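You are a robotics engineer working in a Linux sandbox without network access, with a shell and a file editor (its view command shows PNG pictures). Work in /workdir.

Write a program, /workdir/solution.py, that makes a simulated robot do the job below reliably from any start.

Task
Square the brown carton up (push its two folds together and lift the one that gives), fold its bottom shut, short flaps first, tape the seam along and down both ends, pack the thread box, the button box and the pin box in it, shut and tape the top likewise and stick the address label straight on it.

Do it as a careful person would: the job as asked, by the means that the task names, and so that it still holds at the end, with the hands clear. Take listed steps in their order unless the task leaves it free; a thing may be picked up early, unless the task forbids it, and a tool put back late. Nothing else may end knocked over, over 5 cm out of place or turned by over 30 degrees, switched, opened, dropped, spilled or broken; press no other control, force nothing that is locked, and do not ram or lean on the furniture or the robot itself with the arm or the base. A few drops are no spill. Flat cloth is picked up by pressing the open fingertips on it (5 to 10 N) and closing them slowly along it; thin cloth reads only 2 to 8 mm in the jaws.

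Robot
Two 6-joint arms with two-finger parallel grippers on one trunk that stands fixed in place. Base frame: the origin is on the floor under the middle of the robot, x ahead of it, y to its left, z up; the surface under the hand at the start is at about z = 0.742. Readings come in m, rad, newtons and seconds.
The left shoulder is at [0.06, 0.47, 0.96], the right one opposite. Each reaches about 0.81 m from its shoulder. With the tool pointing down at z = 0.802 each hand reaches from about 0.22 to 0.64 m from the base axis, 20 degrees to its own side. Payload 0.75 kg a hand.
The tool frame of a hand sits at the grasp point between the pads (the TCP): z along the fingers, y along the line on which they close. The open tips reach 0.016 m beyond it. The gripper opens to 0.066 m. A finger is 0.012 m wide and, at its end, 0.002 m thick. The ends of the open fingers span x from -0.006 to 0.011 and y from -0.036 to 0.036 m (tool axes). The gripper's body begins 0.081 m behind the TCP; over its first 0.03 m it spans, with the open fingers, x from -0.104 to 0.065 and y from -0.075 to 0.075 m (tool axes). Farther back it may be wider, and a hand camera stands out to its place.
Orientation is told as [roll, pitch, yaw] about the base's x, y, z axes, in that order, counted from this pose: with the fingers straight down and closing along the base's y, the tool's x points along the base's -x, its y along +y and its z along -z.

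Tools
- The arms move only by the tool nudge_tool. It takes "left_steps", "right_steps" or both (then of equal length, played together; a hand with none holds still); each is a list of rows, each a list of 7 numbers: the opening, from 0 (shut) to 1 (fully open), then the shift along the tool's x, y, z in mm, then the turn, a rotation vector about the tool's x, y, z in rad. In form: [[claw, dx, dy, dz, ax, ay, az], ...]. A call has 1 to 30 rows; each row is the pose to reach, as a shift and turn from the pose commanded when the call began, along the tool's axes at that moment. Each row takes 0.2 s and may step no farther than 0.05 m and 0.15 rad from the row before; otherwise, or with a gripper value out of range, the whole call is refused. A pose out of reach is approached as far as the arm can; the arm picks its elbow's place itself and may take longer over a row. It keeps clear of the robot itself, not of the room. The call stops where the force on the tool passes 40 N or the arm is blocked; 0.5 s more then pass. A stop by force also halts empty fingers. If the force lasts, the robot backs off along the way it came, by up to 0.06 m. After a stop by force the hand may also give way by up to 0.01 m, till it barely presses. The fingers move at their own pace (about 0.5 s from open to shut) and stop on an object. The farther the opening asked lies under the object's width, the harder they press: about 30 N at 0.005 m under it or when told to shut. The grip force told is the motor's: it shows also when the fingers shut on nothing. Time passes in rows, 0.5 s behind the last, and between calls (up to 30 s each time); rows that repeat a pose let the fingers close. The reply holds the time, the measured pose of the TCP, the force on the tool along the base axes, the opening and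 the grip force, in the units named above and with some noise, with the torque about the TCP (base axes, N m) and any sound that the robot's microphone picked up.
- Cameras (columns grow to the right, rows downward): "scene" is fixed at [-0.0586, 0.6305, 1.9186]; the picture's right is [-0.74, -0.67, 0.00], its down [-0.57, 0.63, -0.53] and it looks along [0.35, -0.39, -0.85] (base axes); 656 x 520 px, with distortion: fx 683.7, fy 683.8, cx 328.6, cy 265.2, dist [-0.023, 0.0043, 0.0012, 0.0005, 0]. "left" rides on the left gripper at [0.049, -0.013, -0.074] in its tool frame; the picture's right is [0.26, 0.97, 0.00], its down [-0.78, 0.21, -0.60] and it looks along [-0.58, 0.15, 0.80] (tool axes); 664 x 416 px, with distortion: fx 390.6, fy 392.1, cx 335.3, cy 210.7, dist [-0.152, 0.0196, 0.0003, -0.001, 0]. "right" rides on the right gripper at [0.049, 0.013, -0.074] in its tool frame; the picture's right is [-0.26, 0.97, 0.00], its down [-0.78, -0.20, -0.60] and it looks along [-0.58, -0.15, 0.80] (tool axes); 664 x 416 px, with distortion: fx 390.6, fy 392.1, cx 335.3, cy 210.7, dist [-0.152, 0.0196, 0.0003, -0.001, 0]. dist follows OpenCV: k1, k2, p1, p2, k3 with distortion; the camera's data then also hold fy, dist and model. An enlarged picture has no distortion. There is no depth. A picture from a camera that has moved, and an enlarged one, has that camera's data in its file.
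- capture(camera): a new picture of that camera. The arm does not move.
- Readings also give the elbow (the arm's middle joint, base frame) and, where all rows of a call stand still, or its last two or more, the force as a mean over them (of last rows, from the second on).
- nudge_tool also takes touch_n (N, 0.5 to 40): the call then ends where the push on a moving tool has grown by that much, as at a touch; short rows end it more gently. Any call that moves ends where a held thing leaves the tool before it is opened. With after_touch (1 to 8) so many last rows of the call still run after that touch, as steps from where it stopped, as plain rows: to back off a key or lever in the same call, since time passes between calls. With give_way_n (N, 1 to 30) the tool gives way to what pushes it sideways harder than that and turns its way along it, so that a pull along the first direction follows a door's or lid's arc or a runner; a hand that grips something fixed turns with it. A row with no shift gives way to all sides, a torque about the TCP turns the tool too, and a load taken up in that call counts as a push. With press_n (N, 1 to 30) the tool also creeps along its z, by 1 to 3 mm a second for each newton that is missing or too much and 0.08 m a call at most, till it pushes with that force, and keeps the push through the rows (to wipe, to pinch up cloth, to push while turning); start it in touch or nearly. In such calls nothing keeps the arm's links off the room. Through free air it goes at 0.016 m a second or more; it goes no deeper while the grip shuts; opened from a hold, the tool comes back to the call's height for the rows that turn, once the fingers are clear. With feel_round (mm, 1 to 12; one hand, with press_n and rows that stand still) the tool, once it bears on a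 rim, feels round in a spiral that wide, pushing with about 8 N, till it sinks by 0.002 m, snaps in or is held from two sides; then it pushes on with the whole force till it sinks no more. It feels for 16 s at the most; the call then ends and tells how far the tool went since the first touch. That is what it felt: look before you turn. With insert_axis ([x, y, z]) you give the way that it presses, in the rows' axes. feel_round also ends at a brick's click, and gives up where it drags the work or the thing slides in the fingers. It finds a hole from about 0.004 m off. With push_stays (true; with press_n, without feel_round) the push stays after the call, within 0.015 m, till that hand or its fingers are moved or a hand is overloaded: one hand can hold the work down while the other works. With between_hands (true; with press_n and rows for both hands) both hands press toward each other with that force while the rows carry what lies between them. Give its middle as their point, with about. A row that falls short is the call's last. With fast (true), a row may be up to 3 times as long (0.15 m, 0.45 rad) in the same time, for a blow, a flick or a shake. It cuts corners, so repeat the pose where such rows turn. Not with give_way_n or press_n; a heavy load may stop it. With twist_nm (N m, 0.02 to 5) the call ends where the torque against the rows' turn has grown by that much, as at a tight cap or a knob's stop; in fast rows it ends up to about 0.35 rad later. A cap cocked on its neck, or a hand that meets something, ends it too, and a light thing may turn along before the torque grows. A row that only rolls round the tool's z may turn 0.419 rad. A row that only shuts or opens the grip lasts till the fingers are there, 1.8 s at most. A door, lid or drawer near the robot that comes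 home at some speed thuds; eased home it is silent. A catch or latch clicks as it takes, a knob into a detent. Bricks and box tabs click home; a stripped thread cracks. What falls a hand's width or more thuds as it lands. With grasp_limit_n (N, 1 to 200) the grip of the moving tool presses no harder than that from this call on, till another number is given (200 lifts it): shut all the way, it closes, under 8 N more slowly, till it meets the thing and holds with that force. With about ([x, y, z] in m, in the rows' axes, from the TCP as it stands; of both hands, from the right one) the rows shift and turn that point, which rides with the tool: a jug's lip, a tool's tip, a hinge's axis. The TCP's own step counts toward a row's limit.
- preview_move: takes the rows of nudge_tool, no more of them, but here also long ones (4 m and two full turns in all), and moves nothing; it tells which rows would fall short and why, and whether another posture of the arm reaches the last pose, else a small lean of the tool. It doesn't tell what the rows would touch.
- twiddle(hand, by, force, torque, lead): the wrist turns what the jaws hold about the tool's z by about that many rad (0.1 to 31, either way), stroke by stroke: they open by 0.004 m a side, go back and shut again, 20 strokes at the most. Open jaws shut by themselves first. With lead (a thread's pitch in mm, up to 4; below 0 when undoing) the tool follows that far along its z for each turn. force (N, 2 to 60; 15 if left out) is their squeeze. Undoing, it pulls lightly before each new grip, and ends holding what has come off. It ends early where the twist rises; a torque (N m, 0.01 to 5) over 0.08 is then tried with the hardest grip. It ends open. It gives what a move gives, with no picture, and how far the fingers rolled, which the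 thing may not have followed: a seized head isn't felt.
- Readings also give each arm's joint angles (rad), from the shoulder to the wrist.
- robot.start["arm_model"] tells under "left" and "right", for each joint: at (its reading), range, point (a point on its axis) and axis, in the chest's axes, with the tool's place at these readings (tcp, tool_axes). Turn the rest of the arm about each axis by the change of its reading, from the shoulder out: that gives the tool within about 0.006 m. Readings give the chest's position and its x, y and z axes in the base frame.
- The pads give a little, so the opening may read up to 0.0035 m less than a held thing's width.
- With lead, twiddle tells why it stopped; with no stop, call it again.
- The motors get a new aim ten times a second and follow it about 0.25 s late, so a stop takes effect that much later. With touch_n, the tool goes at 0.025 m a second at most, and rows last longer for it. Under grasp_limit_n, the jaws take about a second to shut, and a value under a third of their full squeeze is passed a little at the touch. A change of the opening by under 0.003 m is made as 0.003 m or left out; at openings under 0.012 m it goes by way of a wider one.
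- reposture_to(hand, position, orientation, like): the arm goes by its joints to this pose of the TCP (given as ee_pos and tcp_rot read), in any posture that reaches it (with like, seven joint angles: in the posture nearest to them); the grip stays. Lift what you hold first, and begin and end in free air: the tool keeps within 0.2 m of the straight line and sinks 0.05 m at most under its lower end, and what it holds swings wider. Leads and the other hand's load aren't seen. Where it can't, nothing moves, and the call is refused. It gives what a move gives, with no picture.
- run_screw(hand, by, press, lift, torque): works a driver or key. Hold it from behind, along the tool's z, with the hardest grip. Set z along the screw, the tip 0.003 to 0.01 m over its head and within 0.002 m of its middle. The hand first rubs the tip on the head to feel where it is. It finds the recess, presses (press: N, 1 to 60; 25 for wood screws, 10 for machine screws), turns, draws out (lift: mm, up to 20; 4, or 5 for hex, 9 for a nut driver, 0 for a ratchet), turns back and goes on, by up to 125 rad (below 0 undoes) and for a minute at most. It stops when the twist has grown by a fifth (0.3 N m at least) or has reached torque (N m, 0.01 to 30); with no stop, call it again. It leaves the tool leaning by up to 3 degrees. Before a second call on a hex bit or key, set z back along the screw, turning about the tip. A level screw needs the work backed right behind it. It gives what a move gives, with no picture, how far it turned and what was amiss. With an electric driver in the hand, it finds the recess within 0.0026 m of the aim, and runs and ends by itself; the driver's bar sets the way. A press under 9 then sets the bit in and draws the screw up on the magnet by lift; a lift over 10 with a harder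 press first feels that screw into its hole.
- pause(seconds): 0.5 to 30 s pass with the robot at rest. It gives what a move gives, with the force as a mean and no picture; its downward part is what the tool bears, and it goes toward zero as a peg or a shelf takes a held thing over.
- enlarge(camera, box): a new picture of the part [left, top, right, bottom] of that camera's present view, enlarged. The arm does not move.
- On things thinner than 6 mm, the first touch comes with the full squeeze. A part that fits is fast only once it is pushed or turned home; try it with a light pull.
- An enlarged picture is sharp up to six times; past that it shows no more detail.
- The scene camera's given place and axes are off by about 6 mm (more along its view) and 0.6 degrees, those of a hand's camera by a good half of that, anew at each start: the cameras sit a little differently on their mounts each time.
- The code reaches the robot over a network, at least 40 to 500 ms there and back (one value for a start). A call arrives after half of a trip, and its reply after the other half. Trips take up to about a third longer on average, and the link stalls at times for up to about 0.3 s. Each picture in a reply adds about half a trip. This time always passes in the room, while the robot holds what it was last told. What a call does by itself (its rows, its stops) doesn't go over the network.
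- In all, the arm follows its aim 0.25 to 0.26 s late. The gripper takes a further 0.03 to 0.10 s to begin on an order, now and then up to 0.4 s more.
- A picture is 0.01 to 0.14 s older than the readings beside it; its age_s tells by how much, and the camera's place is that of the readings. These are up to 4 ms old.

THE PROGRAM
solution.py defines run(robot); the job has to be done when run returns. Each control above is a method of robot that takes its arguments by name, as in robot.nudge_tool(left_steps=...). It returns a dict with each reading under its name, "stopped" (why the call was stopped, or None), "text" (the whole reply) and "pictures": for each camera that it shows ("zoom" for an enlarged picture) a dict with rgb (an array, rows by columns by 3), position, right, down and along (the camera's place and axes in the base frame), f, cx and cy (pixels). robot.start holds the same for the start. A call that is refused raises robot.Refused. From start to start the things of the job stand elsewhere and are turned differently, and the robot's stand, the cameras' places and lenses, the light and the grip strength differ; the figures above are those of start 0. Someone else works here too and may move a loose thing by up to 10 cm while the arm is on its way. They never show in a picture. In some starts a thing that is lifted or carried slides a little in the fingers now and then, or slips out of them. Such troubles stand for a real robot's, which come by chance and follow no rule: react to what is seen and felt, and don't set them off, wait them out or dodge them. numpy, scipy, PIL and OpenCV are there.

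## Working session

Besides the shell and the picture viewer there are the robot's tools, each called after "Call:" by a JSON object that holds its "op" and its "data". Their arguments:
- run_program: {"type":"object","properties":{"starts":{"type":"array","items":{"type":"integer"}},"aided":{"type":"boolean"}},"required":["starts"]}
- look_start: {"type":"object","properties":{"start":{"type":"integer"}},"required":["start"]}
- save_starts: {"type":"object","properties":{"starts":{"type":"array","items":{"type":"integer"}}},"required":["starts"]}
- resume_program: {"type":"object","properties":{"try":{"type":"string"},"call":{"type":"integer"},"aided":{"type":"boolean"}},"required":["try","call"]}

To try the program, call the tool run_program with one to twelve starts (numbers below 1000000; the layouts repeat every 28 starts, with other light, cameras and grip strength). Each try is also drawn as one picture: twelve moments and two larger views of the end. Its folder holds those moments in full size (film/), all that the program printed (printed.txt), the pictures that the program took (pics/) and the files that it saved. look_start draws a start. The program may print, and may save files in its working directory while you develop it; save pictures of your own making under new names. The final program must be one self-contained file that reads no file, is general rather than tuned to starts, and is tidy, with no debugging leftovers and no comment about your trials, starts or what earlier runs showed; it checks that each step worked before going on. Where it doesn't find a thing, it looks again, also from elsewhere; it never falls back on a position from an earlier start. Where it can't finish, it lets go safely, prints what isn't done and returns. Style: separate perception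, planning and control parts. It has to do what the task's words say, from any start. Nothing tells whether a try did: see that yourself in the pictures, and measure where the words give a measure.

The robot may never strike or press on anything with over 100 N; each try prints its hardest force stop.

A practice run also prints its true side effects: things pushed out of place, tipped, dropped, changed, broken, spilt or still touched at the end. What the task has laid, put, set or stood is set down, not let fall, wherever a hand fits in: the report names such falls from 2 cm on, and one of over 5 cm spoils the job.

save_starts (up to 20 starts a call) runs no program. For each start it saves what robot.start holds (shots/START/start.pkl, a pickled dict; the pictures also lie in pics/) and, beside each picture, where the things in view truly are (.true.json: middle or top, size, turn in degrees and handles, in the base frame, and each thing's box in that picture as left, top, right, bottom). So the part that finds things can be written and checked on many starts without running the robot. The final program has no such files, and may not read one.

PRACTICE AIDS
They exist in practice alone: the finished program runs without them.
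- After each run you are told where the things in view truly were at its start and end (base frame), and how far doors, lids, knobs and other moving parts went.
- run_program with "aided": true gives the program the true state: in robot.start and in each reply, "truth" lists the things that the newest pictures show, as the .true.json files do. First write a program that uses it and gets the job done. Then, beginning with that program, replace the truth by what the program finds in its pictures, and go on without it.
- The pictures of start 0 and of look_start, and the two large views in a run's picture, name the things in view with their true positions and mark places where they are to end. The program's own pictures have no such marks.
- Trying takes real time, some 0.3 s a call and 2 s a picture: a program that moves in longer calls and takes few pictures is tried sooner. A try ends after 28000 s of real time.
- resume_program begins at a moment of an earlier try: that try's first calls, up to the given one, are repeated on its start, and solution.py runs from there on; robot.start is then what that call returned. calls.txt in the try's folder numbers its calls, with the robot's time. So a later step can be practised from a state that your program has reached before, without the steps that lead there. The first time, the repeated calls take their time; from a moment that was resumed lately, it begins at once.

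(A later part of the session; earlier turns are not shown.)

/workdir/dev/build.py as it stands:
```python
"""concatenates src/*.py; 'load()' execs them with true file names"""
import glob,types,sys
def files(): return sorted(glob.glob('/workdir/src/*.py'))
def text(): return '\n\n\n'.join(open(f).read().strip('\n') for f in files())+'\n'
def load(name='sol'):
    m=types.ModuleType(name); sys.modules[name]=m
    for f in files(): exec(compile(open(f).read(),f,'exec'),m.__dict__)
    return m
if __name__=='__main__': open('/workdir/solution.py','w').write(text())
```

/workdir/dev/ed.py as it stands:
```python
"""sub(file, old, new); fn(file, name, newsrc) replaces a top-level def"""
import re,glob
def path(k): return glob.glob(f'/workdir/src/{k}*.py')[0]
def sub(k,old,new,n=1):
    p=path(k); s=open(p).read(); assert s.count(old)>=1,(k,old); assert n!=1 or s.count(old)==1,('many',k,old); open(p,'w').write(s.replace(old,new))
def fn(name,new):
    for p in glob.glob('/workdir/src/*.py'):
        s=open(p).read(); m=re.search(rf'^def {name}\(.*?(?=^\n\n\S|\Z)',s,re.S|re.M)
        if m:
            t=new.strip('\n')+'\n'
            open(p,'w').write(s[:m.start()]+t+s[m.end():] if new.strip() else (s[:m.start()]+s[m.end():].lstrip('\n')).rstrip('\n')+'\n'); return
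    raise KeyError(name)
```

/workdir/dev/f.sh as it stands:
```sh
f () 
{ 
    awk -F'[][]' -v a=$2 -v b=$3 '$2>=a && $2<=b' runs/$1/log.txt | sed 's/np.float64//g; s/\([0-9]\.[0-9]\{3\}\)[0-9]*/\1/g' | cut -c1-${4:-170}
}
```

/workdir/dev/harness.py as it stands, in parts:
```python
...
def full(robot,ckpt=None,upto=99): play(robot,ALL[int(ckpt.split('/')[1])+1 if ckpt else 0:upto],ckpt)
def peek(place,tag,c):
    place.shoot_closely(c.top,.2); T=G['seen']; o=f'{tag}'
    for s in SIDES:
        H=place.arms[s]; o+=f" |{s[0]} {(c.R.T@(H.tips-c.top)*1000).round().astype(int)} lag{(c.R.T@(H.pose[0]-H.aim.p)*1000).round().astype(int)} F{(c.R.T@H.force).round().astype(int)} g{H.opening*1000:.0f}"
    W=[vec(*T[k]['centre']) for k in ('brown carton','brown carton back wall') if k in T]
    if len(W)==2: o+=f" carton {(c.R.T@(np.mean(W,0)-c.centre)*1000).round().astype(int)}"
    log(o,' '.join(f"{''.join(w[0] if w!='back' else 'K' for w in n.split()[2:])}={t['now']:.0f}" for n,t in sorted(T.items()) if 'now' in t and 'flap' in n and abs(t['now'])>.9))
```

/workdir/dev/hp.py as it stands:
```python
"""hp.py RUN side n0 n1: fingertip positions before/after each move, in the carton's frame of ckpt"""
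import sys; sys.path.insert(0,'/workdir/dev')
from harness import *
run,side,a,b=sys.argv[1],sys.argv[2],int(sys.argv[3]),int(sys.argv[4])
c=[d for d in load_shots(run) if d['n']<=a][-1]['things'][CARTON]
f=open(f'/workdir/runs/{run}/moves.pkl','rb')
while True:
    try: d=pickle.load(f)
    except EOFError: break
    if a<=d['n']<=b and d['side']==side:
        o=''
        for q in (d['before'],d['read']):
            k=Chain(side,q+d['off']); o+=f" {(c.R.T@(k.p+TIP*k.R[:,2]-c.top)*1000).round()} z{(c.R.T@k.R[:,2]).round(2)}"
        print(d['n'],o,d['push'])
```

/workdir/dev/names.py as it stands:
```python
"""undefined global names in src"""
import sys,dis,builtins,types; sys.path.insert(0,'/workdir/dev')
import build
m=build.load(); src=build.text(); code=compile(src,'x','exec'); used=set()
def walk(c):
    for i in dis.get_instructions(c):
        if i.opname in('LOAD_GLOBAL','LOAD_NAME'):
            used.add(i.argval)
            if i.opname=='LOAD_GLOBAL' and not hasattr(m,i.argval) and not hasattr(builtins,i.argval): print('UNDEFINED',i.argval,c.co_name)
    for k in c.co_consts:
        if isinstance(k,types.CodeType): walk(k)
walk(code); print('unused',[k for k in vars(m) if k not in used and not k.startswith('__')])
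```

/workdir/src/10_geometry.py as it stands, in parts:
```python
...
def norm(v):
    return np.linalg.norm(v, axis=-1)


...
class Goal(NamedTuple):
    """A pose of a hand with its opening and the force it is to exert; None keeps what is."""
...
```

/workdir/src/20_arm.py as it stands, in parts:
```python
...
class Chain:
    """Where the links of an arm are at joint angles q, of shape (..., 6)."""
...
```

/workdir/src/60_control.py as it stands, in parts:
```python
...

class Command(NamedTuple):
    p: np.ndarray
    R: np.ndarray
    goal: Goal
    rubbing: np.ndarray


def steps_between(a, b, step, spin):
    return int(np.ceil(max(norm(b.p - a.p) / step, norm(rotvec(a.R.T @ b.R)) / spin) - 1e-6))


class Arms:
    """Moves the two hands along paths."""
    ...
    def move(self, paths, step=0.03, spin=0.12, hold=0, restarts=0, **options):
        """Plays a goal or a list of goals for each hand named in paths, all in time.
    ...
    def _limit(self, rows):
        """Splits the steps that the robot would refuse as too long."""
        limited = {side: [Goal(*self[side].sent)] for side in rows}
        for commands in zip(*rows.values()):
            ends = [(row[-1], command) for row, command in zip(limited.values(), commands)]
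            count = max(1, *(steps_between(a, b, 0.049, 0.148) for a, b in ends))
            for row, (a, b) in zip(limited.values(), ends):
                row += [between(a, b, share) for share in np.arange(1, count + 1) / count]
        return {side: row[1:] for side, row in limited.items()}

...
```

```bash
cd /workdir && for d in runs/097_start*; do echo -n "$(basename $d | cut -c10-): "; grep '\] lag\|\] fold' $d/log.txt | sed 's/.*fold \(....\).*/|\1/; s/.*lag \[\(.*\), \(.*\)\]/\1,\2/' | tr '\n' ' '; echo; done; . dev/f.sh; f 097_start13 258 300 | grep -v lag; python3 dev/hp.py 097_start13 left 249 258; grep -n 'roll (-0.114\|\] tape\|heard\|gun ' runs/097_start13/log.txt | sed 's/np.float64//g; s/\([0-9]\.[0-9]\{3\}\)[0-9]*/\1/g' | cut -c1-120 | sed -n 1,200p | tail -75
```

```text
0: |0.03 3,2 3,2 4,2 3,3 7,6 8,5 7,2 2,2 13,8 |0.00 2,1 1,1 1,10 3,13 4,20 4,14 |0.00 2,1 2,1 5,2 4,3 2,4 6,6 5,5 2,4 13,15 |0.12 3,3 2,2 4,9 2,8 6,10 6,6 
1: |0.01 2,1 2,3 4,6 4,5 4,6 7,6 3,3 3,2 14,10 |0.00 2,2 2,3 2,14 3,15 7,13 4,11 |0.01 2,0 2,1 3,4 2,3 2,4 8,5 6,2 3,2 17,16 |0.02 3,2 1,1 3,10 4,12 8,11 8,7 
10: |0.00 5,1 4,1 7,1 9,2 6,7 10,5 2,5 2,2 16,10 [259] fold 0.0 2,2 2,3 1,12 3,14 3,15 4,7 |0.01 4,1 2,1 4,2 2,2 4,4 8,5 2,6 2,2 17,14 |0.09 1,4 0,4 3,8 3,11 8,9 8,4 
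12: |0.01 2,2 1,1 8,3 10,3 8,8 8,7 5,5 3,1 14,11 [186] fold 0.0 1,2 1,1 2,12 2,15 4,14 4,7 |0.02 1,2 2,2 4,3 2,3 3,5 7,6 7,6 2,3 16,16 |0.09 2,2 2,2 3,12 4,13 7,11 7,7 
13: |0.00 2,2 2,2 4,4 3,4 5,5 10,6 6,2 5,1 12,8 |3.72 2,2 1,2 2,14 4,13 2,32 [270] fold 0.0 8,1 6,1 5,6 5,8 6,8 6,7 |0.00 3,2 3,3 9,2 8,2 4,5 8,8 5,5 1,4 15,16 |0.02 2,3 1,3 2,11 4,12 8,13 7,7 
15: |0.00 5,3 1,1 4,3 2,4 4,4 7,4 4,2 5,3 17,15 |0.00 2,2 1,5 3,17 3,17 4,17 3,21 [214] fold 0.0 6,3 3,5 4,7 4,4 4,8 5,5 |0.01 2,5 3,3 5,3 8,5 8,6 5,6 5,5 5,4 17,15 |0.01 2,3 2,5 7,20 6,17 9,14 9,10 
16: |0.05 3,2 4,2 3,4 2,3 3,3 9,4 2,3 3,1 16,11 |0.00 3,1 2,3 2,12 2,14 7,10 5,5 |0.00 6,2 2,2 7,2 9,2 6,5 4,7 4,4 4,4 14,17 |0.14 3,3 2,1 3,11 5,11 8,8 10,7 
18: |0.01 1,2 2,2 5,3 6,3 4,5 9,6 6,3 2,1 9,9 |0.00 0,2 1,2 2,11 4,14 6,11 4,4 
21: |0.00 3,1 4,2 5,3 1,2 3,5 5,5 1,2 7,7 13,14 [282] fold 0.0 1,2 1,1 2,18 3,18 4,18 2,26 [303] fold 0.0 5,4 3,3 4,5 4,9 5,10 5,6 |0.03 1,1 1,1 5,1 5,2 3,4 7,5 5,3 3,2 18,13 |0.03 3,2 1,2 4,19 6,19 9,15 10,9 
24: |0.00 1,4 2,4 6,3 1,3 5,8 10,5 3,6 4,6 12,10 |0.00 2,1 1,2 2,16 5,17 3,19 4,20 |0.02 5,2 1,1 6,1 9,2 6,5 7,5 6,4 2,2 14,15 |0.02 2,3 1,2 3,15 4,14 8,12 8,7 
25: |0.01 2,1 4,1 5,2 5,2 4,7 8,6 5,4 6,2 12,8 |0.03 3,4 1,3 2,15 2,13 9,11 7,5 |0.01 3,1 3,1 4,2 2,3 2,6 8,5 4,3 1,2 14,14 |0.01 3,4 2,2 5,13 7,22 10,19 9,11 
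7: |0.01 3,3 1,4 8,4 7,3 4,2 10,3 1,2 4,3 18,8 |0.04 1,2 1,1 1,13 4,15 5,11 6,6 |0.03 2,1 1,1 7,2 9,1 6,5 7,8 4,4 3,2 13,16 |0.03 1,3 1,3 7,15 5,13 10,12 9,10 
[258] Trying again, as a hand was held up.
[265] spot [ 0.386 -0.033  0.861] -26 1.0 0.65
[270] track [ 0.385 -0.034  0.861] -27 [91. 36. 87.  8. 86.] 0.81
[270]    true (array([ 0.384, -0.034,  0.861]), -27.0) Kbf=7 fbf=38 ftf=2 lbf=87 lw=91 rbf=89 rw=91 ([0.353, -0.098, 0.861], -27.0, 90)
[270] closing place [ 0.385 -0.034  0.861] -27 [ 0.395 -0.025  0.861] -27 0.16 0.11
[270] fold 0.0
[275] track [ 0.386 -0.035  0.861] -27 [92. 38. 88.  8. 84.] 0.78
[275]    true (array([ 0.384, -0.034,  0.861]), -27.0) Kbf=7 fbf=38 ftf=2 lbf=87 rbf=89 rw=91 ([0.353, -0.098, 0.861], -27.0, 90)
[291] track [ 0.389 -0.034  0.861] -27 [90. 46. 87. 49. 84.] 0.84
[291]    true (array([ 0.387, -0.032,  0.861]), -27.0) Kbf=50 fbf=47 ftf=1 lbf=87 lw=89 rbf=89 rw=89 ([0.354, -0.096, 0.861], -27.0, 90)
[291] CKPT 4 t=692 real=580 cpu=41
[291] shove None
[294] recognise tape gun [ 0.535 -0.265  0.769] 93 [0.55]
250  [ 12.  76. 110.] z[-0.1  -0.8  -0.59] [ 11.  76. 110.] z[-0.1  -0.8  -0.59] [0. 0. 0.]
251  [ 11.  76. 110.] z[-0.1  -0.8  -0.59] [ 12.  79. 106.] z[-0.09 -0.8  -0.59] [0. 0. 0.]
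252  [ 12.  79. 106.] z[-0.09 -0.8  -0.59] [ 12.  79. 105.] z[-0.09 -0.8  -0.59] [0. 0. 0.]
253  [ 12.  79. 105.] z[-0.09 -0.8  -0.59] [11. 75. 63.] z[-0.15 -0.78 -0.61] [0. 0. 0.]
254  [11. 75. 63.] z[-0.15 -0.78 -0.61] [13. 60. 62.] z[-0.15 -0.78 -0.61] [0. 0. 0.]
255  [13. 60. 62.] z[-0.15 -0.78 -0.61] [16. 50. 53.] z[-0.13 -0.79 -0.6 ] [-1.6318 -3.2372 -1.6905]
256  [16. 50. 53.] z[-0.13 -0.79 -0.6 ] [15. 40. 48.] z[-0.15 -0.82 -0.55] [-1.5915 -3.1571 -3.5355]
257  [15. 40. 48.] z[-0.15 -0.82 -0.55] [16. 36. 52.] z[-0.15 -0.85 -0.5 ] [-0.7698 -1.5271 -4.6985]
258  [16. 36. 52.] z[-0.15 -0.85 -0.5 ] [ 11.  77. 108.] z[-0.1  -0.8  -0.59] [0. 0. 0.]
3:[68] recognise tape gun [ 0.533 -0.265  0.769] 93 [0.51]
78:[294] recognise tape gun [ 0.535 -0.265  0.769] 93 [0.55]
82:[314] gun 0.58 [ 1. -0. 10.] [-0. -2. -0.]
84:[317] heard rip
88:[321] heard rip, rip
91:[329] heard rip, rip
92:[330] heard rip, rip, rip
95:[332]   roll (-0.114, -0.008, 26, 2, -1) at [-113.    0.   -9.]  F [-1.  1.  0.] g 22.1 q2 1.22
96:[333]   roll (-0.114, (-0.006), 26, 3.5, -1) at [-111.   -1.   -9.]  F [-3.  0. -6.] g 22.2 q2 1.22
97:[334]   roll (-0.114, (-0.003), 26, 5, -1) at [-104.   -0.   -5.]  F [ -5.   3. -10.] g 22.7 q2 1.22
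98:[335]   roll (-0.114, (0.002), 26, 6.5, -1) at [-103.   -1.    1.]  F [ -5.   5. -11.] g 22.7 q2 1.21
99:[336]   roll (-0.114, (0.003), 26, 8, -1) at [-103.   -1.    3.]  F [-8.  7. -9.] g 22.7 q2 1.21
100:[337]   roll (-0.114, (0.003), 26, 9.5, -1) at [-102.   -2.    4.]  F [-10.   7.  -8.] g 22.9 q2 1.21
101:[338]   roll (-0.114, (0.004), 26, 11, -1) at [-96.  -2.   5.]  F [-11.   7.  -9.] g 23.8 q2 1.21
102:[339]   roll (-0.114, (0.010), 26, 12.5, -1) at [-89.  -2.  10.]  F [ -7.   5. -11.] g 24.6 q2 1.2
103:[340]   roll (-0.114, (-0.006), 26, 12.5, -1) at [-88.   2.  -4.]  F [-6. -1. -0.] g 24.8 q2 1.22
104:[341] heard snap
105:[341]   roll (-0.114, (-0.006), 44, 7, 0) at [-72.   1.   2.]  F [-10.  16.  -4.] g 25.8 q2 1.3
108:[355] recognise tape gun [ 0.54  -0.26   0.769] 92 [0.56]
111:[362] tape [-0.01 -0.02  0.68  0.7   0.76  0.74  0.75  0.77  0.29  0.26]
113:[365] recognise tape gun [ 0.54  -0.261  0.769] 91 [0.54]
117:[388] gun 0.61 [-1.  0.  7.] [ 0. -1. -0.]
119:[391] heard rip
123:[397] heard rip, rip
125:[400] heard rip
127:[404] heard rip, rip, rip
128:[405] heard rip, rip, rip
131:[410] heard rip
132:[410]   roll (-0.114, -0.008, 26, 2, -1) at [-118.   -1.  -20.]  F [-1. -0.  0.] g 21.9 q2 1.31
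133:[411]   roll (-0.114, -0.008, 26, 3.5, -1) at [-117.   -2.  -22.]  F [  6. -10.  -4.] g 22.1 q2 1.31
134:[412]   roll (-0.114, -0.008, 26, 5, -1) at [-116.   -2.  -21.]  F [-8.  5. -1.] g 22.2 q2 1.31
135:[413]   roll (-0.114, (-0.035), 26, 5, -1) at [-116.    1.  -43.]  F [-3.  0. -0.] g 22.2 q2 1.33
136:[414] heard snap
137:[414]   roll (-0.114, (-0.035), 44, 5, 0) at [-106.   -1.  -42.]  F [-10.  14.  -7.] g 22.9 q2 1.41
140:[428] recognise tape gun [ 0.545 -0.251  0.769] 89 [0.57]
143:[436] tape [0.55 0.6  0.69 0.71 0.71 0.77 0.74 0.77 0.3  0.28]
198:[600] recognise tape gun [ 0.545 -0.251  0.769] 89 [0.56]
202:[623] gun 0.68 [-4.  1. 18.] [-0. -3.  0.]
204:[627] heard rip
208:[631] heard rip, rip
211:[638] heard rip, rip, rip
212:[639] heard rip, rip
215:[641] heard rip
216:[642]   roll (-0.114, -0.008, 26, 2, -1) at [-110.   -1.  -14.]  F [-2.  1. -0.] g 22.1 q2 1.66
217:[643]   roll (-0.114, (-0.003), 26, 3.5, -1) at [-105.   -5.  -11.]  F [ -2.   3. -12.] g 22.6 q2 1.66
218:[644]   roll (-0.114, (0.002), 26, 5, -1) at [-103.   -5.   -4.]  F [ -4.   3. -12.] g 22.6 q2 1.66
219:[645]   roll (-0.114, (0.003), 26, 6.5, -1) at [-102.   -6.   -4.]  F [ -5.   3. -12.] g 22.6 q2 1.66
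220:[646]   roll (-0.114, (0.004), 26, 8, -1) at [-98.  -7.  -2.]  F [ -8.   7. -11.] g 23.0 q2 1.66
221:[647]   roll (-0.114, (0.008), 26, 9.5, -1) at [-92.  -7.   3.]  F [ -6.   7. -11.] g 23.7 q2 1.66
222:[648]   roll (-0.114, (0.013), 26, 11, -1) at [-88.  -9.   7.]  F [ -7.   6. -11.] g 24.3 q2 1.66
223:[649]   roll (-0.114, (0.017), 26, 12.5, -1) at [-84. -11.  12.]  F [ -5.   4. -13.] g 25.3 q2 1.66
224:[650]   roll (-0.114, (-0.000), 26, 12.5, -1) at [-80.  -9.   1.]  F [-6. -0.  2.] g 25.8 q2 1.66
225:[651] heard snap
226:[651]   roll (-0.114, (-0.000), 44, 7, 0) at [-79. -13.  -2.]  F [ -5.   8. -10.] g 25.8 q2 1.7
229:[665] recognise tape gun [ 0.551 -0.248  0.769] 85 [0.57]
232:[673] tape [-0.03 -0.02  0.7   0.7   0.72  0.81  0.84  0.77  0.31  0.32]
234:[676] recognise tape gun [ 0.551 -0.248  0.769] 85 [0.57]
238:[696] gun 0.68 [-0.  3. 18.] [-1. -3.  1.]
240:[701] heard rip
244:[705] heard rip, rip
247:[713] heard rip, rip, rip
248:[714] heard rip, rip, rip
251:[716]   roll (-0.114, -0.008, 26, 2, -1) at [-108.    0.   -7.]  F [0. 0. 0.] g 22.2 q2 1.64
252:[717]   roll (-0.114, (-0.001), 26, 3.5, -1) at [-108.   -1.    1.]  F [ -6.   9. -11.] g 22.2 q2 1.64
253:[718]   roll (-0.114, (-0.000), 26, 5, -1) at [-106.   -2.    0.]  F [ -5.   8. -11.] g 22.2 q2 1.64
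254:[719]   roll (-0.114, (0.000), 26, 6.5, -1) at [-106.   -3.    0.]  F [ -4.   3. -12.] g 22.2 q2 1.64
255:[720]   roll (-0.114, (0.000), 26, 8, -1) at [-105.   -3.    2.]  F [-11.  13. -10.] g 22.6 q2 1.64
256:[721] heard rip
257:[721]   roll (-0.114, (0.001), 26, 9.5, -1) at [-105.   -3.    3.]  F [-5.  1. -9.] g 22.6 q2 1.64
258:[722]   roll (-0.114, (0.002), 26, 11, -1) at [-101.   -3.    4.]  F [ -7.   3. -10.] g 23.4 q2 1.63
259:[723]   roll (-0.114, (-0.019), 26, 11, -1) at [-95.  -4. -18.]  F [-5. -1.  1.] g 24.2 q2 1.65
260:[724] heard snap
261:[724]   roll (-0.114, (-0.019), 44, 7, 0) at [-81.  -7. -16.]  F [-7. 14. -9.] g 25.8 q2 1.71
264:[738] recognise tape gun [ 0.559 -0.242  0.769] 82 [0.61]
267:[746] tape [0.47 0.47 0.7  0.71 0.83 0.81 0.83 0.78 0.29 0.27]
```

```bash
cd /workdir && for d in runs/097_start* runs/094_start*; do echo -n "$(basename $d | cut -c1-3,10-): "; grep 'roll (0.124\|roll (0.109, -0.002\|roll (0.111, 0.028' $d/log.txt | sed 's/.*F \(\[.*\]\) g.* q2 \(.*\)/\2\1/' | sed 's/\. / /g; s/\.\]/]/; s/  */ /g; s/\[ /[/' | tr '\n' ' '; echo; done;  . dev/f.sh; f 097_start7 478 560 200 | grep -v 'true\|STOP\|lag\|!!'
```

```text
0970: 1.31[7 20 -1] 1.19[2 -7 -9] 1.07[-5 -16 -12] 1.3[13 16 -4] 1.27[6 4 -10] 1.19[3 4 -10] 
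0971: 1.3[8 19 0] 1.21[4 -6 -12] 1.09[-5 -16 -12] 1.22[14 19 -4] 1.19[7 2 -10] 1.11[1 3 -11] 
09710: 1.43[5 17 -1] 1.34[7 4 -10] 1.24[-2 -10 -11] 1.53[8 16 -5] 1.47[6 4 -12] 1.41[3 5 -11] 
09712: 1.44[6 16 -4] 1.34[7 5 -10] 1.24[-2 -3 -10] 1.41[6 17 -2] 1.31[7 4 -8] 1.21[-2 -8 -10] 1.54[9 15 -5] 1.48[7 3 -11] 1.41[3 5 -9] 
09713: 1.33[8 17 -3] 1.24[5 2 -8] 1.15[-4 -11 -11] 1.26[10 18 -2] 1.17[4 -6 -10] 1.06[-6 -15 -10] 1.21[13 17 -5] 1.17[8 5 -11] 1.1[4 6 -10] 1.23[13 17 -5] 1.16[7 4 -11] 1.08[3 4 -10] 
09715: 1.38[11 15 -2] 1.29[7 2 -11] 1.18[-1 -2 -10] 1.28[12 17 -4] 1.22[6 2 -6] 1.15[2 4 -10] 
09716: 1.22[9 18 -1] 1.1[0 -11 -5] 1.0[-5 -16 -12] 1.2[13 17 -4] 1.14[8 3 -11] 1.06[7 9 -7] 
09718: 1.25[8 19 -1] 1.16[2 -8 -11] 1.02[-7 -15 -12] 
09721: 1.1[15 18 0] 1.02[-5 -14 -11] 0.91[-10 -15 -13] 1.23[11 18 -4] 1.19[8 4 -11] 1.11[2 4 -11] 
09724: 1.17[9 20 -1] 1.07[-1 -15 -11] 0.94[-6 -17 -12] 1.15[14 19 -4] 1.13[9 5 -11] 1.05[2 4 -10] 
09725: 1.24[10 20 -1] 1.12[-1 -15 -10] 1.0[-7 -17 -14] 1.32[12 16 -4] 1.28[8 3 -12] 1.21[3 4 -11] 
0977: 1.13[9 20 0] 1.04[0 -14 -10] 0.91[-7 -18 -13] 1.02[16 21 -4] 0.98[12 12 -1] 0.9[2 2 -10] 
09417: 1.34[7 18 -2] 1.23[6 2 -6] 1.12[-5 -14 -12] 1.16[14 19 -4] 1.11[8 2 -12] 1.04[5 5 -10] 
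09418: 1.26[8 20 -1] 1.17[4 -6 -11] 1.05[-5 -17 -13] 1.2[15 18 -5] 1.16[8 3 -12] 1.09[4 4 -11] 
09419: 1.26[8 21 -0] 1.17[3 -9 -11] 1.04[-5 -16 -12] 1.22[14 17 -4] 1.18[8 4 -12] 1.11[4 4 -10] 
09420: 1.19[9 19 -0] 1.07[-0 -15 -8] 0.94[-6 -17 -13] 1.16[16 17 -4] 1.13[7 1 -12] 1.06[2 3 -11] 
09422: 1.27[8 18 -1] 1.17[3 -6 -7] 1.06[-5 -15 -12] 1.22[14 15 -5] 1.19[7 4 -11] 1.11[3 4 -10] 
09423: 1.4[8 17 -0] 1.3[6 -0 -10] 1.19[-4 -13 -12] 1.53[10 15 -4] 1.49[6 4 -12] 1.42[2 4 -11] 
09425: 1.26[9 20 0] 1.15[1 -10 -9] 1.04[-8 -15 -12] 1.31[13 19 -4] 1.24[8 3 -11] 1.17[3 5 -9] 
09426: 1.25[9 19 -1] 1.15[1 -9 -8] 1.03[-5 -14 -11] 1.16[12 19 -2] 1.07[-1 -11 -7] 0.93[-7 -12 -10] 1.51[8 15 -6] 1.46[8 5 -12] 1.39[1 4 -11] 
09427: 1.28[9 19 -2] 1.19[3 -5 -10] 1.09[-4 -14 -11] 1.22[14 17 -4] 1.17[9 3 -11] 1.1[4 5 -11] 
0944: 1.19[11 19 0] 1.09[-2 -15 -12] 0.97[-4 -8 -7] 1.3[12 16 -5] 1.28[9 5 -12] 1.21[4 8 -8] 
0947: 
0948: 1.05[14 22 1] 0.95[-4 -19 -13] 0.81[-10 -19 -15] 1.05[17 20 -2] 0.99[10 7 -4] 0.9[2 2 -11] 
[480] recognise tape gun [ 0.676 -0.299  0.769] 60 [0.72]
[497] track [ 0.48  -0.048  0.792] -20 [91. 48. 84. 52. 85.] 0.89
[501] bear [-0.000 -0.002  0.004]
[503] gun 0.68 [ 3.  1. 12.] [-0. -2.  0.]
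[505] Trying again, as stopped in row 3 (right hand): the force on the tool passed its limit at 40 N (the readings are from after the stop); the commanded pose is now the measured one.
[513] Trying again, as stopped in row 8 (right hand): the force on the tool passed its limit at 40 N (the readings are from after the stop); the commanded pose is now the measured one.
[529] recognise tape gun [ 0.674 -0.297  0.769] 60 [0.72]
[531] recognise tape gun [ 0.674 -0.297  0.769] 60 [0.72]
[532] spot [ 0.476 -0.048  0.792] -21 1.0 0.79
[537] track [ 0.475 -0.047  0.792] -21 [91. 52. 84. 52. 88.] 0.92
[546] track [ 0.475 -0.047  0.792] -21 [91. 49. 84. 50. 87.] 0.89
[546] tape [-0.   -0.    0.01  0.01 -0.   -0.01  0.02  0.   -0.01 -0.  ]
[546] shove None
[549] recognise tape gun [ 0.674 -0.298  0.769] 60 [0.72]
```

```bash
cd /workdir && cat > /tmp/t4.py <<'EOF'
import sys,glob,re; sys.path.insert(0,'/workdir/dev')
from harness import *
def moves(run):
    mv=[]; f=open(f'/workdir/runs/{run}/moves.pkl','rb')
    while True:
        try: mv.append(pickle.load(f))
        except EOFError: return mv
run,side,a,b=sys.argv[1],sys.argv[2],int(sys.argv[3]),int(sys.argv[4])
for m in moves(run):
    if a<=m['n']<=b and m['side']==side:
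        k=Chain(side,m['read']+m['off']); print(m['n'],(k.p*1000).round(),k.R[:,2].round(2),m['read'].round(2),(m['sent'][-1]-m['read']).round(2),m['load'])
EOF
cp /tmp/t4.py dev/q.py; python3 dev/q.py 097_start7 right 486 527; python3 dev/q.py 097_start7 right 556 580; grep -n '^\[57[0-9]\]' runs/097_start7/log.txt | cut -c1-150; cat src/20_arm.py
```

```text
486 [ 651. -387.  759.] [ 0.2   0.35 -0.92] [0.03 0.99 1.05 0.45 0.91 1.83] [ 0.   -0.01 -0.01  0.01 -0.   -0.  ] 0.0
487 [ 600. -397.  759.] [ 0.2   0.35 -0.91] [0.01 0.82 1.4  0.53 0.76 1.71] [ 0.   -0.04 -0.    0.   -0.   -0.01] 0.0
488 [ 601. -398.  840.] [ 0.2   0.35 -0.92] [0.01 0.67 1.37 0.45 0.91 1.82] [ 0.   -0.05 -0.02  0.01  0.01  0.01] 0.45
489 [ 581. -399.  910.] [ 0.21  0.34 -0.92] [0.01 0.5  1.41 0.41 1.02 1.88] [-0.   -0.04 -0.01  0.01  0.01  0.  ] 0.45
490 [ 579. -399.  910.] [ 0.2   0.35 -0.92] [0.01 0.5  1.41 0.41 1.03 1.88] [-0.   -0.04 -0.01  0.01 -0.    0.01] 0.45
492 [ 637. -276.  998.] [ 0.43  0.45 -0.78] [0.21 0.53 1.15 0.46 0.91 0.92] [ 0.   -0.01 -0.03  0.01 -0.    0.01] 0.45
493 [ 642. -161. 1103.] [ 0.56  0.59 -0.57] [ 0.39  0.55  0.9   0.48  0.81 -0.03] [-0.   -0.01 -0.03  0.01 -0.01  0.  ] 0.45
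494 [ 588.  -76. 1060.] [ 0.43  0.55 -0.71] [ 0.58  0.64  0.81  0.29  0.94 -0.89] [-0.   -0.02 -0.02  0.   -0.01 -0.02] 0.45
504 [593. -75. 976.] [ 0.36  0.59 -0.73] [ 0.55  0.7   0.96  0.46  0.81 -0.99] [ 0.   -0.09 -0.    0.   -0.02 -0.01] 0.45
505 [594. -74. 977.] [ 0.36  0.59 -0.72] [ 0.55  0.7   0.96  0.46  0.8  -0.99] [ 0.   -0.09 -0.01 -0.   -0.01 -0.02] 0.45
509 [595. -74. 981.] [ 0.37  0.6  -0.71] [ 0.55  0.7   0.96  0.46  0.79 -0.98] [ 0.   -0.04 -0.    0.01 -0.01 -0.01] 0.45
510 [592. -79. 976.] [ 0.35  0.59 -0.73] [ 0.54  0.7   0.97  0.46  0.82 -0.98] [-0.01 -0.14  0.04 -0.    0.03 -0.01] 0.45
511 [591. -82. 972.] [ 0.35  0.58 -0.74] [ 0.54  0.7   0.98  0.45  0.82 -0.97] [-0.03 -0.2  -0.02 -0.02  0.11  0.03] 0.45
513 [ 638. -154.  956.] [ 0.47  0.45 -0.76] [ 0.44  0.7   1.02  0.3   0.75 -0.42] [-0.18 -0.17  0.11  0.04 -0.02  0.83] 0.45
517 [ 636. -144.  962.] [ 0.47  0.46 -0.75] [ 0.46  0.7   1.    0.31  0.75 -0.42] [-0.   -0.05  0.01 -0.   -0.01  0.  ] 0.45
518 [ 634. -147.  956.] [ 0.46  0.45 -0.76] [ 0.46  0.7   1.02  0.3   0.75 -0.41] [-0.02 -0.15  0.04 -0.    0.05  0.  ] 0.45
519 [ 632. -150.  951.] [ 0.45  0.44 -0.77] [ 0.45  0.7   1.03  0.3   0.76 -0.41] [-0.02 -0.21 -0.01 -0.02  0.13  0.02] 0.45
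521 [ 662. -311.  949.] [ 0.51  0.28 -0.81] [0.21 0.59 1.19 0.25 0.75 0.8 ] [-0.   -0.05 -0.01  0.01  0.    0.02] 0.45
522 [ 580. -398.  911.] [ 0.2   0.35 -0.91] [0.01 0.5  1.41 0.42 1.03 1.87] [-0.   -0.05 -0.01  0.01  0.01  0.01] 0.45
523 [ 601. -395.  862.] [ 0.21  0.36 -0.91] [0.01 0.64 1.35 0.45 0.96 1.84] [ 0.   -0.01 -0.02  0.01 -0.    0.  ] 0.45
524 [ 602. -395.  764.] [ 0.21  0.36 -0.91] [0.01 0.81 1.4  0.54 0.76 1.71] [ 0.01 -0.01 -0.01 -0.   -0.    0.  ] 0.45
525 [ 651. -388.  762.] [ 0.2   0.35 -0.92] [0.03 0.98 1.05 0.45 0.92 1.83] [ 0.   -0.01 -0.02  0.    0.    0.01] 0.0
526 [ 652. -388.  762.] [ 0.2   0.35 -0.91] [0.03 0.98 1.05 0.45 0.92 1.84] [ 0.   -0.01 -0.02  0.    0.    0.  ] 0.0
527 [ 652. -388.  843.] [ 0.21  0.35 -0.91] [0.03 0.85 1.02 0.41 1.06 1.91] [ 0.   -0.04 -0.02 -0.    0.01  0.01] 0.0
556 [ 601. -396.  760.] [ 0.21  0.35 -0.91] [0.01 0.82 1.4  0.53 0.75 1.71] [ 0.   -0.04 -0.   -0.   -0.    0.  ] 0.0
557 [ 601. -397.  839.] [ 0.2   0.34 -0.92] [0.01 0.67 1.37 0.44 0.91 1.82] [-0.   -0.05 -0.01  0.01 -0.    0.  ] 0.45
558 [ 581. -398.  910.] [ 0.2   0.35 -0.92] [0.01 0.51 1.4  0.42 1.03 1.88] [-0.   -0.05 -0.    0.01  0.    0.01] 0.45
559 [ 580. -398.  909.] [ 0.2   0.35 -0.92] [0.01 0.51 1.41 0.42 1.03 1.88] [-0.   -0.05 -0.01  0.01  0.    0.01] 0.45
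562 [ 630. -260.  998.] [ 0.42  0.46 -0.78] [0.24 0.52 1.17 0.46 0.89 1.04] [ 0.   -0.02 -0.02  0.01 -0.    0.01] 0.45
563 [ 622. -130. 1102.] [ 0.54  0.62 -0.57] [0.45 0.53 0.94 0.49 0.78 0.2 ] [-0.   -0.01 -0.03  0.01 -0.01  0.  ] 0.45
564 [ 581.  -79. 1062.] [ 0.45  0.55 -0.71] [ 0.58  0.59  0.88  0.28  0.9  -0.87] [-0.   -0.01 -0.03  0.   -0.   -0.02] 0.45
574 [587. -77. 997.] [ 0.39  0.59 -0.7 ] [ 0.55  0.64  1.02  0.44  0.77 -0.97] [ 0.   -0.06  0.    0.01 -0.01 -0.01] 0.45
575 [588. -81. 995.] [ 0.39  0.59 -0.71] [ 0.55  0.64  1.02  0.44  0.77 -0.97] [-0.   -0.06  0.    0.01 -0.02 -0.02] 0.45
576 [585. -78. 997.] [ 0.39  0.59 -0.71] [ 0.55  0.63  1.03  0.44  0.77 -0.98] [ 0.   -0.06 -0.    0.02 -0.01 -0.02] 0.45
577 [ 557.  -57. 1048.] [ 0.38  0.62 -0.69] [ 0.61  0.57  0.98  0.4   0.85 -0.92] [ 0.03 -0.04 -0.01  0.02 -0.    0.05] 0.45
578 [ 564.  -67. 1070.] [ 0.39  0.6  -0.7 ] [ 0.59  0.57  0.9   0.36  0.92 -0.85] [-0.   -0.05 -0.02  0.01 -0.01 -0.01] 0.45
579 [ 572.  -74. 1068.] [ 0.4   0.59 -0.7 ] [ 0.58  0.58  0.89  0.35  0.92 -0.86] [-0.   -0.02 -0.02  0.   -0.01 -0.02] 0.45
580 [ 548.  -63. 1066.] [ 0.4   0.59 -0.7 ] [ 0.62  0.52  1.01  0.34  0.86 -0.84] [ 0.   -0.05 -0.01 -0.   -0.01 -0.  ] 0.45
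186:[571] bear [-0.0009 -0.0024  0.0048]
187:[573] gun 0.68 [ 3.  2. 12.] [-0. -2.  0.]
188:[574]   roll (0.124, -0.04, 78, 0, 0) at [122.   1. -42.]  F [16. 21. -4.] g 21.8 q2 1.02
189:[577] heard rip, rip
190:[577]   roll (0.109, -0.002, 78, -7, 0) at [92. 13. 10.]  F [12. 12. -1.] g 22.5 q2 0.98
191:[578]   roll (0.111, 0.028, 77, -1, 0) at [101.   4.  31.]  F [  2.   2. -10.] g 21.6 q2 0.9
# ======================================================================================
# Model of the arms
# ======================================================================================

SIDES = LEFT, RIGHT = "left", "right"
OTHER = {LEFT: RIGHT, RIGHT: LEFT}
SHOULDER = {LEFT: vec(0.06, 0.47, 0.96), RIGHT: vec(0.06, -0.47, 0.96)}
UPPER_ARM, FOREARM, HAND_LENGTH, UPPER_ARM_BEND = 0.3058, 0.3, 0.2, 0.196
JOINT_LOW = vec(-1.9, -1.815, 0.1, -3.05, -1.83, -3.05)
JOINT_HIGH = vec(1.9, 1.2217, 3.1, 3.05, 2.199, 3.05)
JOINT_WEIGHT = vec(0.5, 0.5, 0.4, 0.2, 0.25, 0.12)
JOINT_STIFFNESS = vec(75, 330, 400, 75, 165, 25)
JOINT_FRICTION = vec(0.003, 0.0037, 0.0037, 0.004, 0.004, 0.004)
JOINT_DRAG = vec(0.15, 0.5, 0.4, 0.1, 0.15, 0.1)
NEUTRAL = vec(0, 0, 1.5, 0, 1, 0)
TIP = 0.016
JAW = 0.066
CAMERA_PLACE = {LEFT: vec(0.049, -0.013, -0.074), RIGHT: vec(0.049, 0.013, -0.074)}
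CAMERA_AXES = {LEFT: axes_from(vec(-0.58, 0.15, 0.8), vec(-0.78, 0.21, -0.6)),
               RIGHT: axes_from(vec(-0.58, -0.15, 0.8), vec(-0.78, -0.2, -0.6))}


class Chain:
    """Where the links of an arm are at joint angles q, of shape (..., 6)."""

    def __init__(self, side, q):
        self.side = side
        self.base = about(2, q[..., 0])
        self.fore = self.base @ about(1, q[..., 1] + q[..., 2])
        self.rolled = self.fore @ about(2, q[..., 3])
        self.R = self.rolled @ about(1, q[..., 4]) @ about(2, q[..., 5])
        upper = self.base @ about(1, q[..., 1] + UPPER_ARM_BEND)
        self.elbow = SHOULDER[side] + UPPER_ARM * upper[..., 2]
        self.wrist = self.elbow + FOREARM * self.fore[..., 2]
        self.p = self.wrist + HAND_LENGTH * self.R[..., 2]
        self.shoulder = np.broadcast_to(SHOULDER[side], self.p.shape)

    def torques(self, point, force):
        """Joint torques that a force at a point of the hand amounts to."""
        axes = (self.base[..., 2], self.base[..., 1], self.base[..., 1], self.fore[..., 2],
                self.rolled[..., 1], self.R[..., 2])
        pivots = (self.shoulder, self.shoulder, self.elbow, self.wrist, self.wrist, self.wrist)
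        return np.stack([dot(a, np.cross(point - o, force)) for a, o in zip(axes, pivots)], -1)

    def weight_torques(self, load, load_centre):
        masses = ((0.79, self.shoulder + 0.69 * (self.elbow - self.shoulder), 2),
                  (0.73, self.elbow + 0.62 * (self.wrist - self.elbow), 4),
                  (0.705, self.wrist + self.R @ vec(-0.008, 0, 0.1), 6),
                  (load, self.p + self.R @ load_centre, 6))
        return sum(self.torques(centre, -9.81 * mass * Z) * (np.arange(6) < joints)
                   for mass, centre, joints in masses)

    def balls(self, grip, cargo=None):
        """Centres and radii of balls that cover the hand, what it carries and the forearm."""
        hand = hand_balls(self.side, grip)
        if cargo is not None:
            hand = np.vstack([hand, cargo])
        along = np.linspace(0, 0.85, 7)[:, None]
        forearm = self.elbow[..., None, :] + along * (self.wrist - self.elbow)[..., None, :]
        centres = self.p[..., None, :] + hand[:, :3] @ np.swapaxes(self.R, -1, -2)
        return np.concatenate([centres, forearm], -2), np.r_[hand[:, 3], np.full(7, 0.036)]

    def silhouette(self, grip):
        """Balls that cover the whole arm, for telling where it may show in a picture."""
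        centres, radii = self.balls(grip)
        along = np.linspace(0, 1, 6)[:, None]
        foot = (self.shoulder - 0.08 * Z)[..., None, :]
        upper = foot + along * (self.elbow[..., None, :] - foot)
        return np.concatenate([centres, upper], -2), np.r_[radii, np.linspace(0.1, 0.055, 6)]


def hand_balls(side, grip):
    finger = ((0.003, 0.001, 0.011, 0.006), (0.002, 0.003, -0.002, 0.01),
              (0.002, 0.005, -0.018, 0.014), (0.001, 0.008, -0.038, 0.02),
              (0.0, 0.008, -0.06, 0.024))
    return np.array(
        [(x, sign * (JAW / 2 * grip + y), z, r) for sign in (-1, 1) for x, y, z, r in finger]
        + [(x, y, -0.093, 0.019) for x in (-0.016, 0.017) for y in np.linspace(-0.062, 0.062, 5)]
        + [(0.05, CAMERA_PLACE[side][1], -0.082, 0.019), (-0.096, 0, -0.116, 0.031),
           (-0.056, 0, -0.11, 0.025)]
        + [(0, 0, z, 0.042) for z in (-0.135, -0.168, -0.2)])


def posture(side, p, R):
    """Joint angles for tool poses, with the wrist bent forward; NaN where out of reach."""
    wrist = p - HAND_LENGTH * R[..., 2] - SHOULDER[side]
    azimuth = np.arctan2(wrist[..., 1], wrist[..., 0])
    out, up, span = norm(wrist[..., :2]), wrist[..., 2], norm(wrist)
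    cosine = (UPPER_ARM ** 2 + span ** 2 - FOREARM ** 2) / (2 * UPPER_ARM * span)
    upper = np.arctan2(out, up) - np.arccos(np.where(np.abs(cosine) < 1, cosine, np.nan))
    fore = np.arctan2(out - UPPER_ARM * np.sin(upper), up - UPPER_ARM * np.cos(upper))
    M = np.swapaxes(about(2, azimuth) @ about(1, fore), -1, -2) @ R
    elbow = (fore - upper) % (2 * np.pi)
    return np.stack([azimuth, upper - UPPER_ARM_BEND, elbow + UPPER_ARM_BEND,
                     np.arctan2(M[..., 1, 2], M[..., 0, 2]),
                     np.arccos(np.clip(M[..., 2, 2], -1, 1)),
                     np.arctan2(M[..., 2, 1], -M[..., 2, 0])], -1)


def nearest_form(q, near):
    """Of the joint angles that give the same tool pose as q, those nearest to near."""
    flipped = q * vec(1, 1, 1, 1, -1, 1) + vec(0, 0, 0, np.pi, 0, np.pi)
    a, b = wrap(q - near, 2 * np.pi), wrap(flipped - near, 2 * np.pi)
    return near + np.where((np.abs(b).sum(-1) < np.abs(a).sum(-1))[..., None], b, a)


def joint_path(side, p, R, start=None):
    """Unbroken joint angles for the poses along the last leading axis of p and R."""
    q = posture(side, p, R)
    previous = q[..., 0, :] if start is None else start
    for i in range(q.shape[-2]):
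        previous = q[..., i, :] = nearest_form(q[..., i, :], previous)
    return q


def joint_room(q):
    """Distance in radians from the nearest joint limit; negative where out of reach."""
    return np.nan_to_num(np.minimum(q - JOINT_LOW, JOINT_HIGH - q).min(-1), nan=-1.0)


def joint_distance(a, b):
    return norm((a - b) * JOINT_WEIGHT)


def tips_at(point, R, grip=None, push=None):
    return Goal(point - TIP * R[:, 2], R, grip, push)


def within_reach(side, point, R, offset=TIP * Z, reach=0.583):
    """Leans R about the tool point at offset, which lies at point, until the arm reaches."""
    for _ in range(60):
        back = -R @ (offset + HAND_LENGTH * Z)
        wrist = point + back - SHOULDER[side]
        if norm(wrist) <= reach:
            break
        R = rot(0.015 * unit(np.cross(wrist, back))) @ R
    return R
```

```bash
cd /workdir && cat > /tmp/e3.py <<'EOF'
import sys; sys.path.insert(0,'/workdir/dev')
from ed import *
sub('60','''        """Splits the steps that the robot would refuse as too long."""
        limited = {side: [Goal(*self[side].sent)] for side in rows}
        for commands in zip(*rows.values()):
            ends = [(row[-1], command) for row, command in zip(limited.values(), commands)]
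            count = max(1, *(steps_between(a, b, 0.049, 0.148) for a, b in ends))
''','''        """Splits the steps that are too long for the robot, or too sudden for a loaded arm."""
        limited = {side: [Command(*self[side].sent, self[side].aim, None)] for side in rows}
        loaded = any(self[side].load for side in rows)
        for commands in zip(*rows.values()):
            ends = [(row[-1], command) for row, command in zip(limited.values(), commands)]
            count = max(max(steps_between(a, b, 0.049, 0.148),
                            1 + loaded * int(norm(b.lead - a.lead) / 0.008)) for a, b in ends)
''')
sub('60','''class Command(NamedTuple):
    p: np.ndarray
    R: np.ndarray
    goal: Goal
    rubbing: np.ndarray
''','''class Command(NamedTuple):
    """The pose that is sent for a goal, and the way in which each joint then rubs (-1 to 1)."""
    p: np.ndarray
    R: np.ndarray
    goal: Goal
    rubbing: np.ndarray

    @property
    def lead(self):
        return self.p - self.goal.p
''')
EOF
python3 /tmp/e3.py; python3 dev/names.py; grep CKPT runs/097_start13/log.txt | head -5;  grep CKPT runs/097_start21/log.txt | head -5; grep CKPT runs/097_start15/log.txt | head -5; grep -n 'fold\|track\|true' runs/097_start15/log.txt | sed -n '8,26p' | cut -c1-150; cat > solution.py <<'EOF'
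import sys; sys.path.insert(0,'/workdir/dev')
from harness import *
_move=Arms.move
def venture(s,paths,step,lag):
    P=G['place']; c=P.things[CARTON]
    for i,goals in enumerate(zip(*paths.values())):
        s.move(dict(zip(paths,goals)),step=step,hold=1); peek(P,f'st{i}',c)
Arms.venture=venture
def run(robot): full(robot,'097_start15/3',5)
EOF
```

```text
unused ['least_squares', 'slope', 'NEUTRAL', 'run']
[54] CKPT 0 t=159 real=102 cpu=4
[68] CKPT 1 t=180 real=125 cpu=8
[193] CKPT 2 t=476 real=391 cpu=29
[222] CKPT 3 t=534 real=441 cpu=32
[291] CKPT 4 t=692 real=580 cpu=41
[92] CKPT 0 t=262 real=172 cpu=7
[109] CKPT 1 t=287 real=196 cpu=11
[212] CKPT 2 t=489 real=381 cpu=26
[242] CKPT 3 t=545 real=434 cpu=31
[324] CKPT 4 t=730 real=621 cpu=46
[54] CKPT 0 t=135 real=91 cpu=4
[68] CKPT 1 t=150 real=114 cpu=7
[142] CKPT 2 t=293 real=234 cpu=11
[169] CKPT 3 t=335 real=270 cpu=14
[235] CKPT 4 t=468 real=410 cpu=19
29:[174] track [ 0.433 -0.082  0.861] -30 [86. -0.  0.  0. -1.] 0.84
30:[174]    true (array([ 0.428, -0.084,  0.861]), -30.0) ftf=1 lw=86 rw=86 ([0.388, -0.144, 0.861], -30.0, 90)
40:[193] track [ 0.435 -0.083  0.861] -30 [88. -1. 89. -1. 90.] 0.8
41:[193]    true (array([ 0.43 , -0.085,  0.861]), -31.0) Kbf=-1 lbf=91 lw=87 rbf=92 rw=87 ([0.391, -0.145, 0.861], -31.0, 90)
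42:[193] fold 0.009006408366738562
43:[198] track [ 0.435 -0.084  0.861] -30 [88.  1. 89. -2. 89.] 0.72
44:[198]    true (array([ 0.43 , -0.085,  0.861]), -31.0) Kbf=-1 lbf=91 lw=87 rbf=92 rw=87 ([0.391, -0.145, 0.861], -31.0, 90)
51:[214] track [ 0.422 -0.104  0.861] -28 [88. 53. 84. 26. 87.] 0.77
52:[214]    true (array([ 0.418, -0.107,  0.861]), -28.0) Kbf=26 fbf=53 ftf=2 lbf=89 lw=88 rbf=88 rw=88 ([0.381, -0.168, 0.861], -28.0, 90)
53:[214] fold 0.0
54:[219] track [ 0.422 -0.103  0.861] -28 [88. 53. 83. 26. 89.] 0.81
55:[219]    true (array([ 0.418, -0.107,  0.861]), -28.0) Kbf=26 fbf=53 ftf=2 lbf=89 lw=88 rbf=88 rw=88 ([0.381, -0.168, 0.861], -28.0, 90)
62:[235] track [ 0.423 -0.103  0.861] -28 [88. 53. 85. 52. 86.] 0.79
63:[235]    true (array([ 0.419, -0.106,  0.861]), -28.0) Kbf=53 fbf=53 ftf=1 lbf=89 lw=87 rbf=89 rw=87 ([0.382, -0.167, 0.861], -28.0, 90)
69:[265] track [ 0.424 -0.104  0.861] -28 [87. 53. 85. 52. 88.] 0.8
70:[265]    true (array([ 0.419, -0.106,  0.861]), -28.0) Kbf=53 fbf=53 ftf=1 lbf=89 lw=87 rbf=89 rw=87 ([0.382, -0.167, 0.861], -28.0, 90)
101:[320] track [ 0.425 -0.1    0.861] -28 [88. 86. 90. 91. 90.] 0.78
102:[320]    true (array([ 0.42 , -0.103,  0.861]), -28.0) Kbf=90 fbf=90 lbf=90 lw=87 rbf=90 rw=87 ([0.383, -0.164, 0.861], -28.0, 90)
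105:[325] track [ 0.426 -0.102  0.861] -28 [87. 86. 90. 90. 90.] 0.7
```

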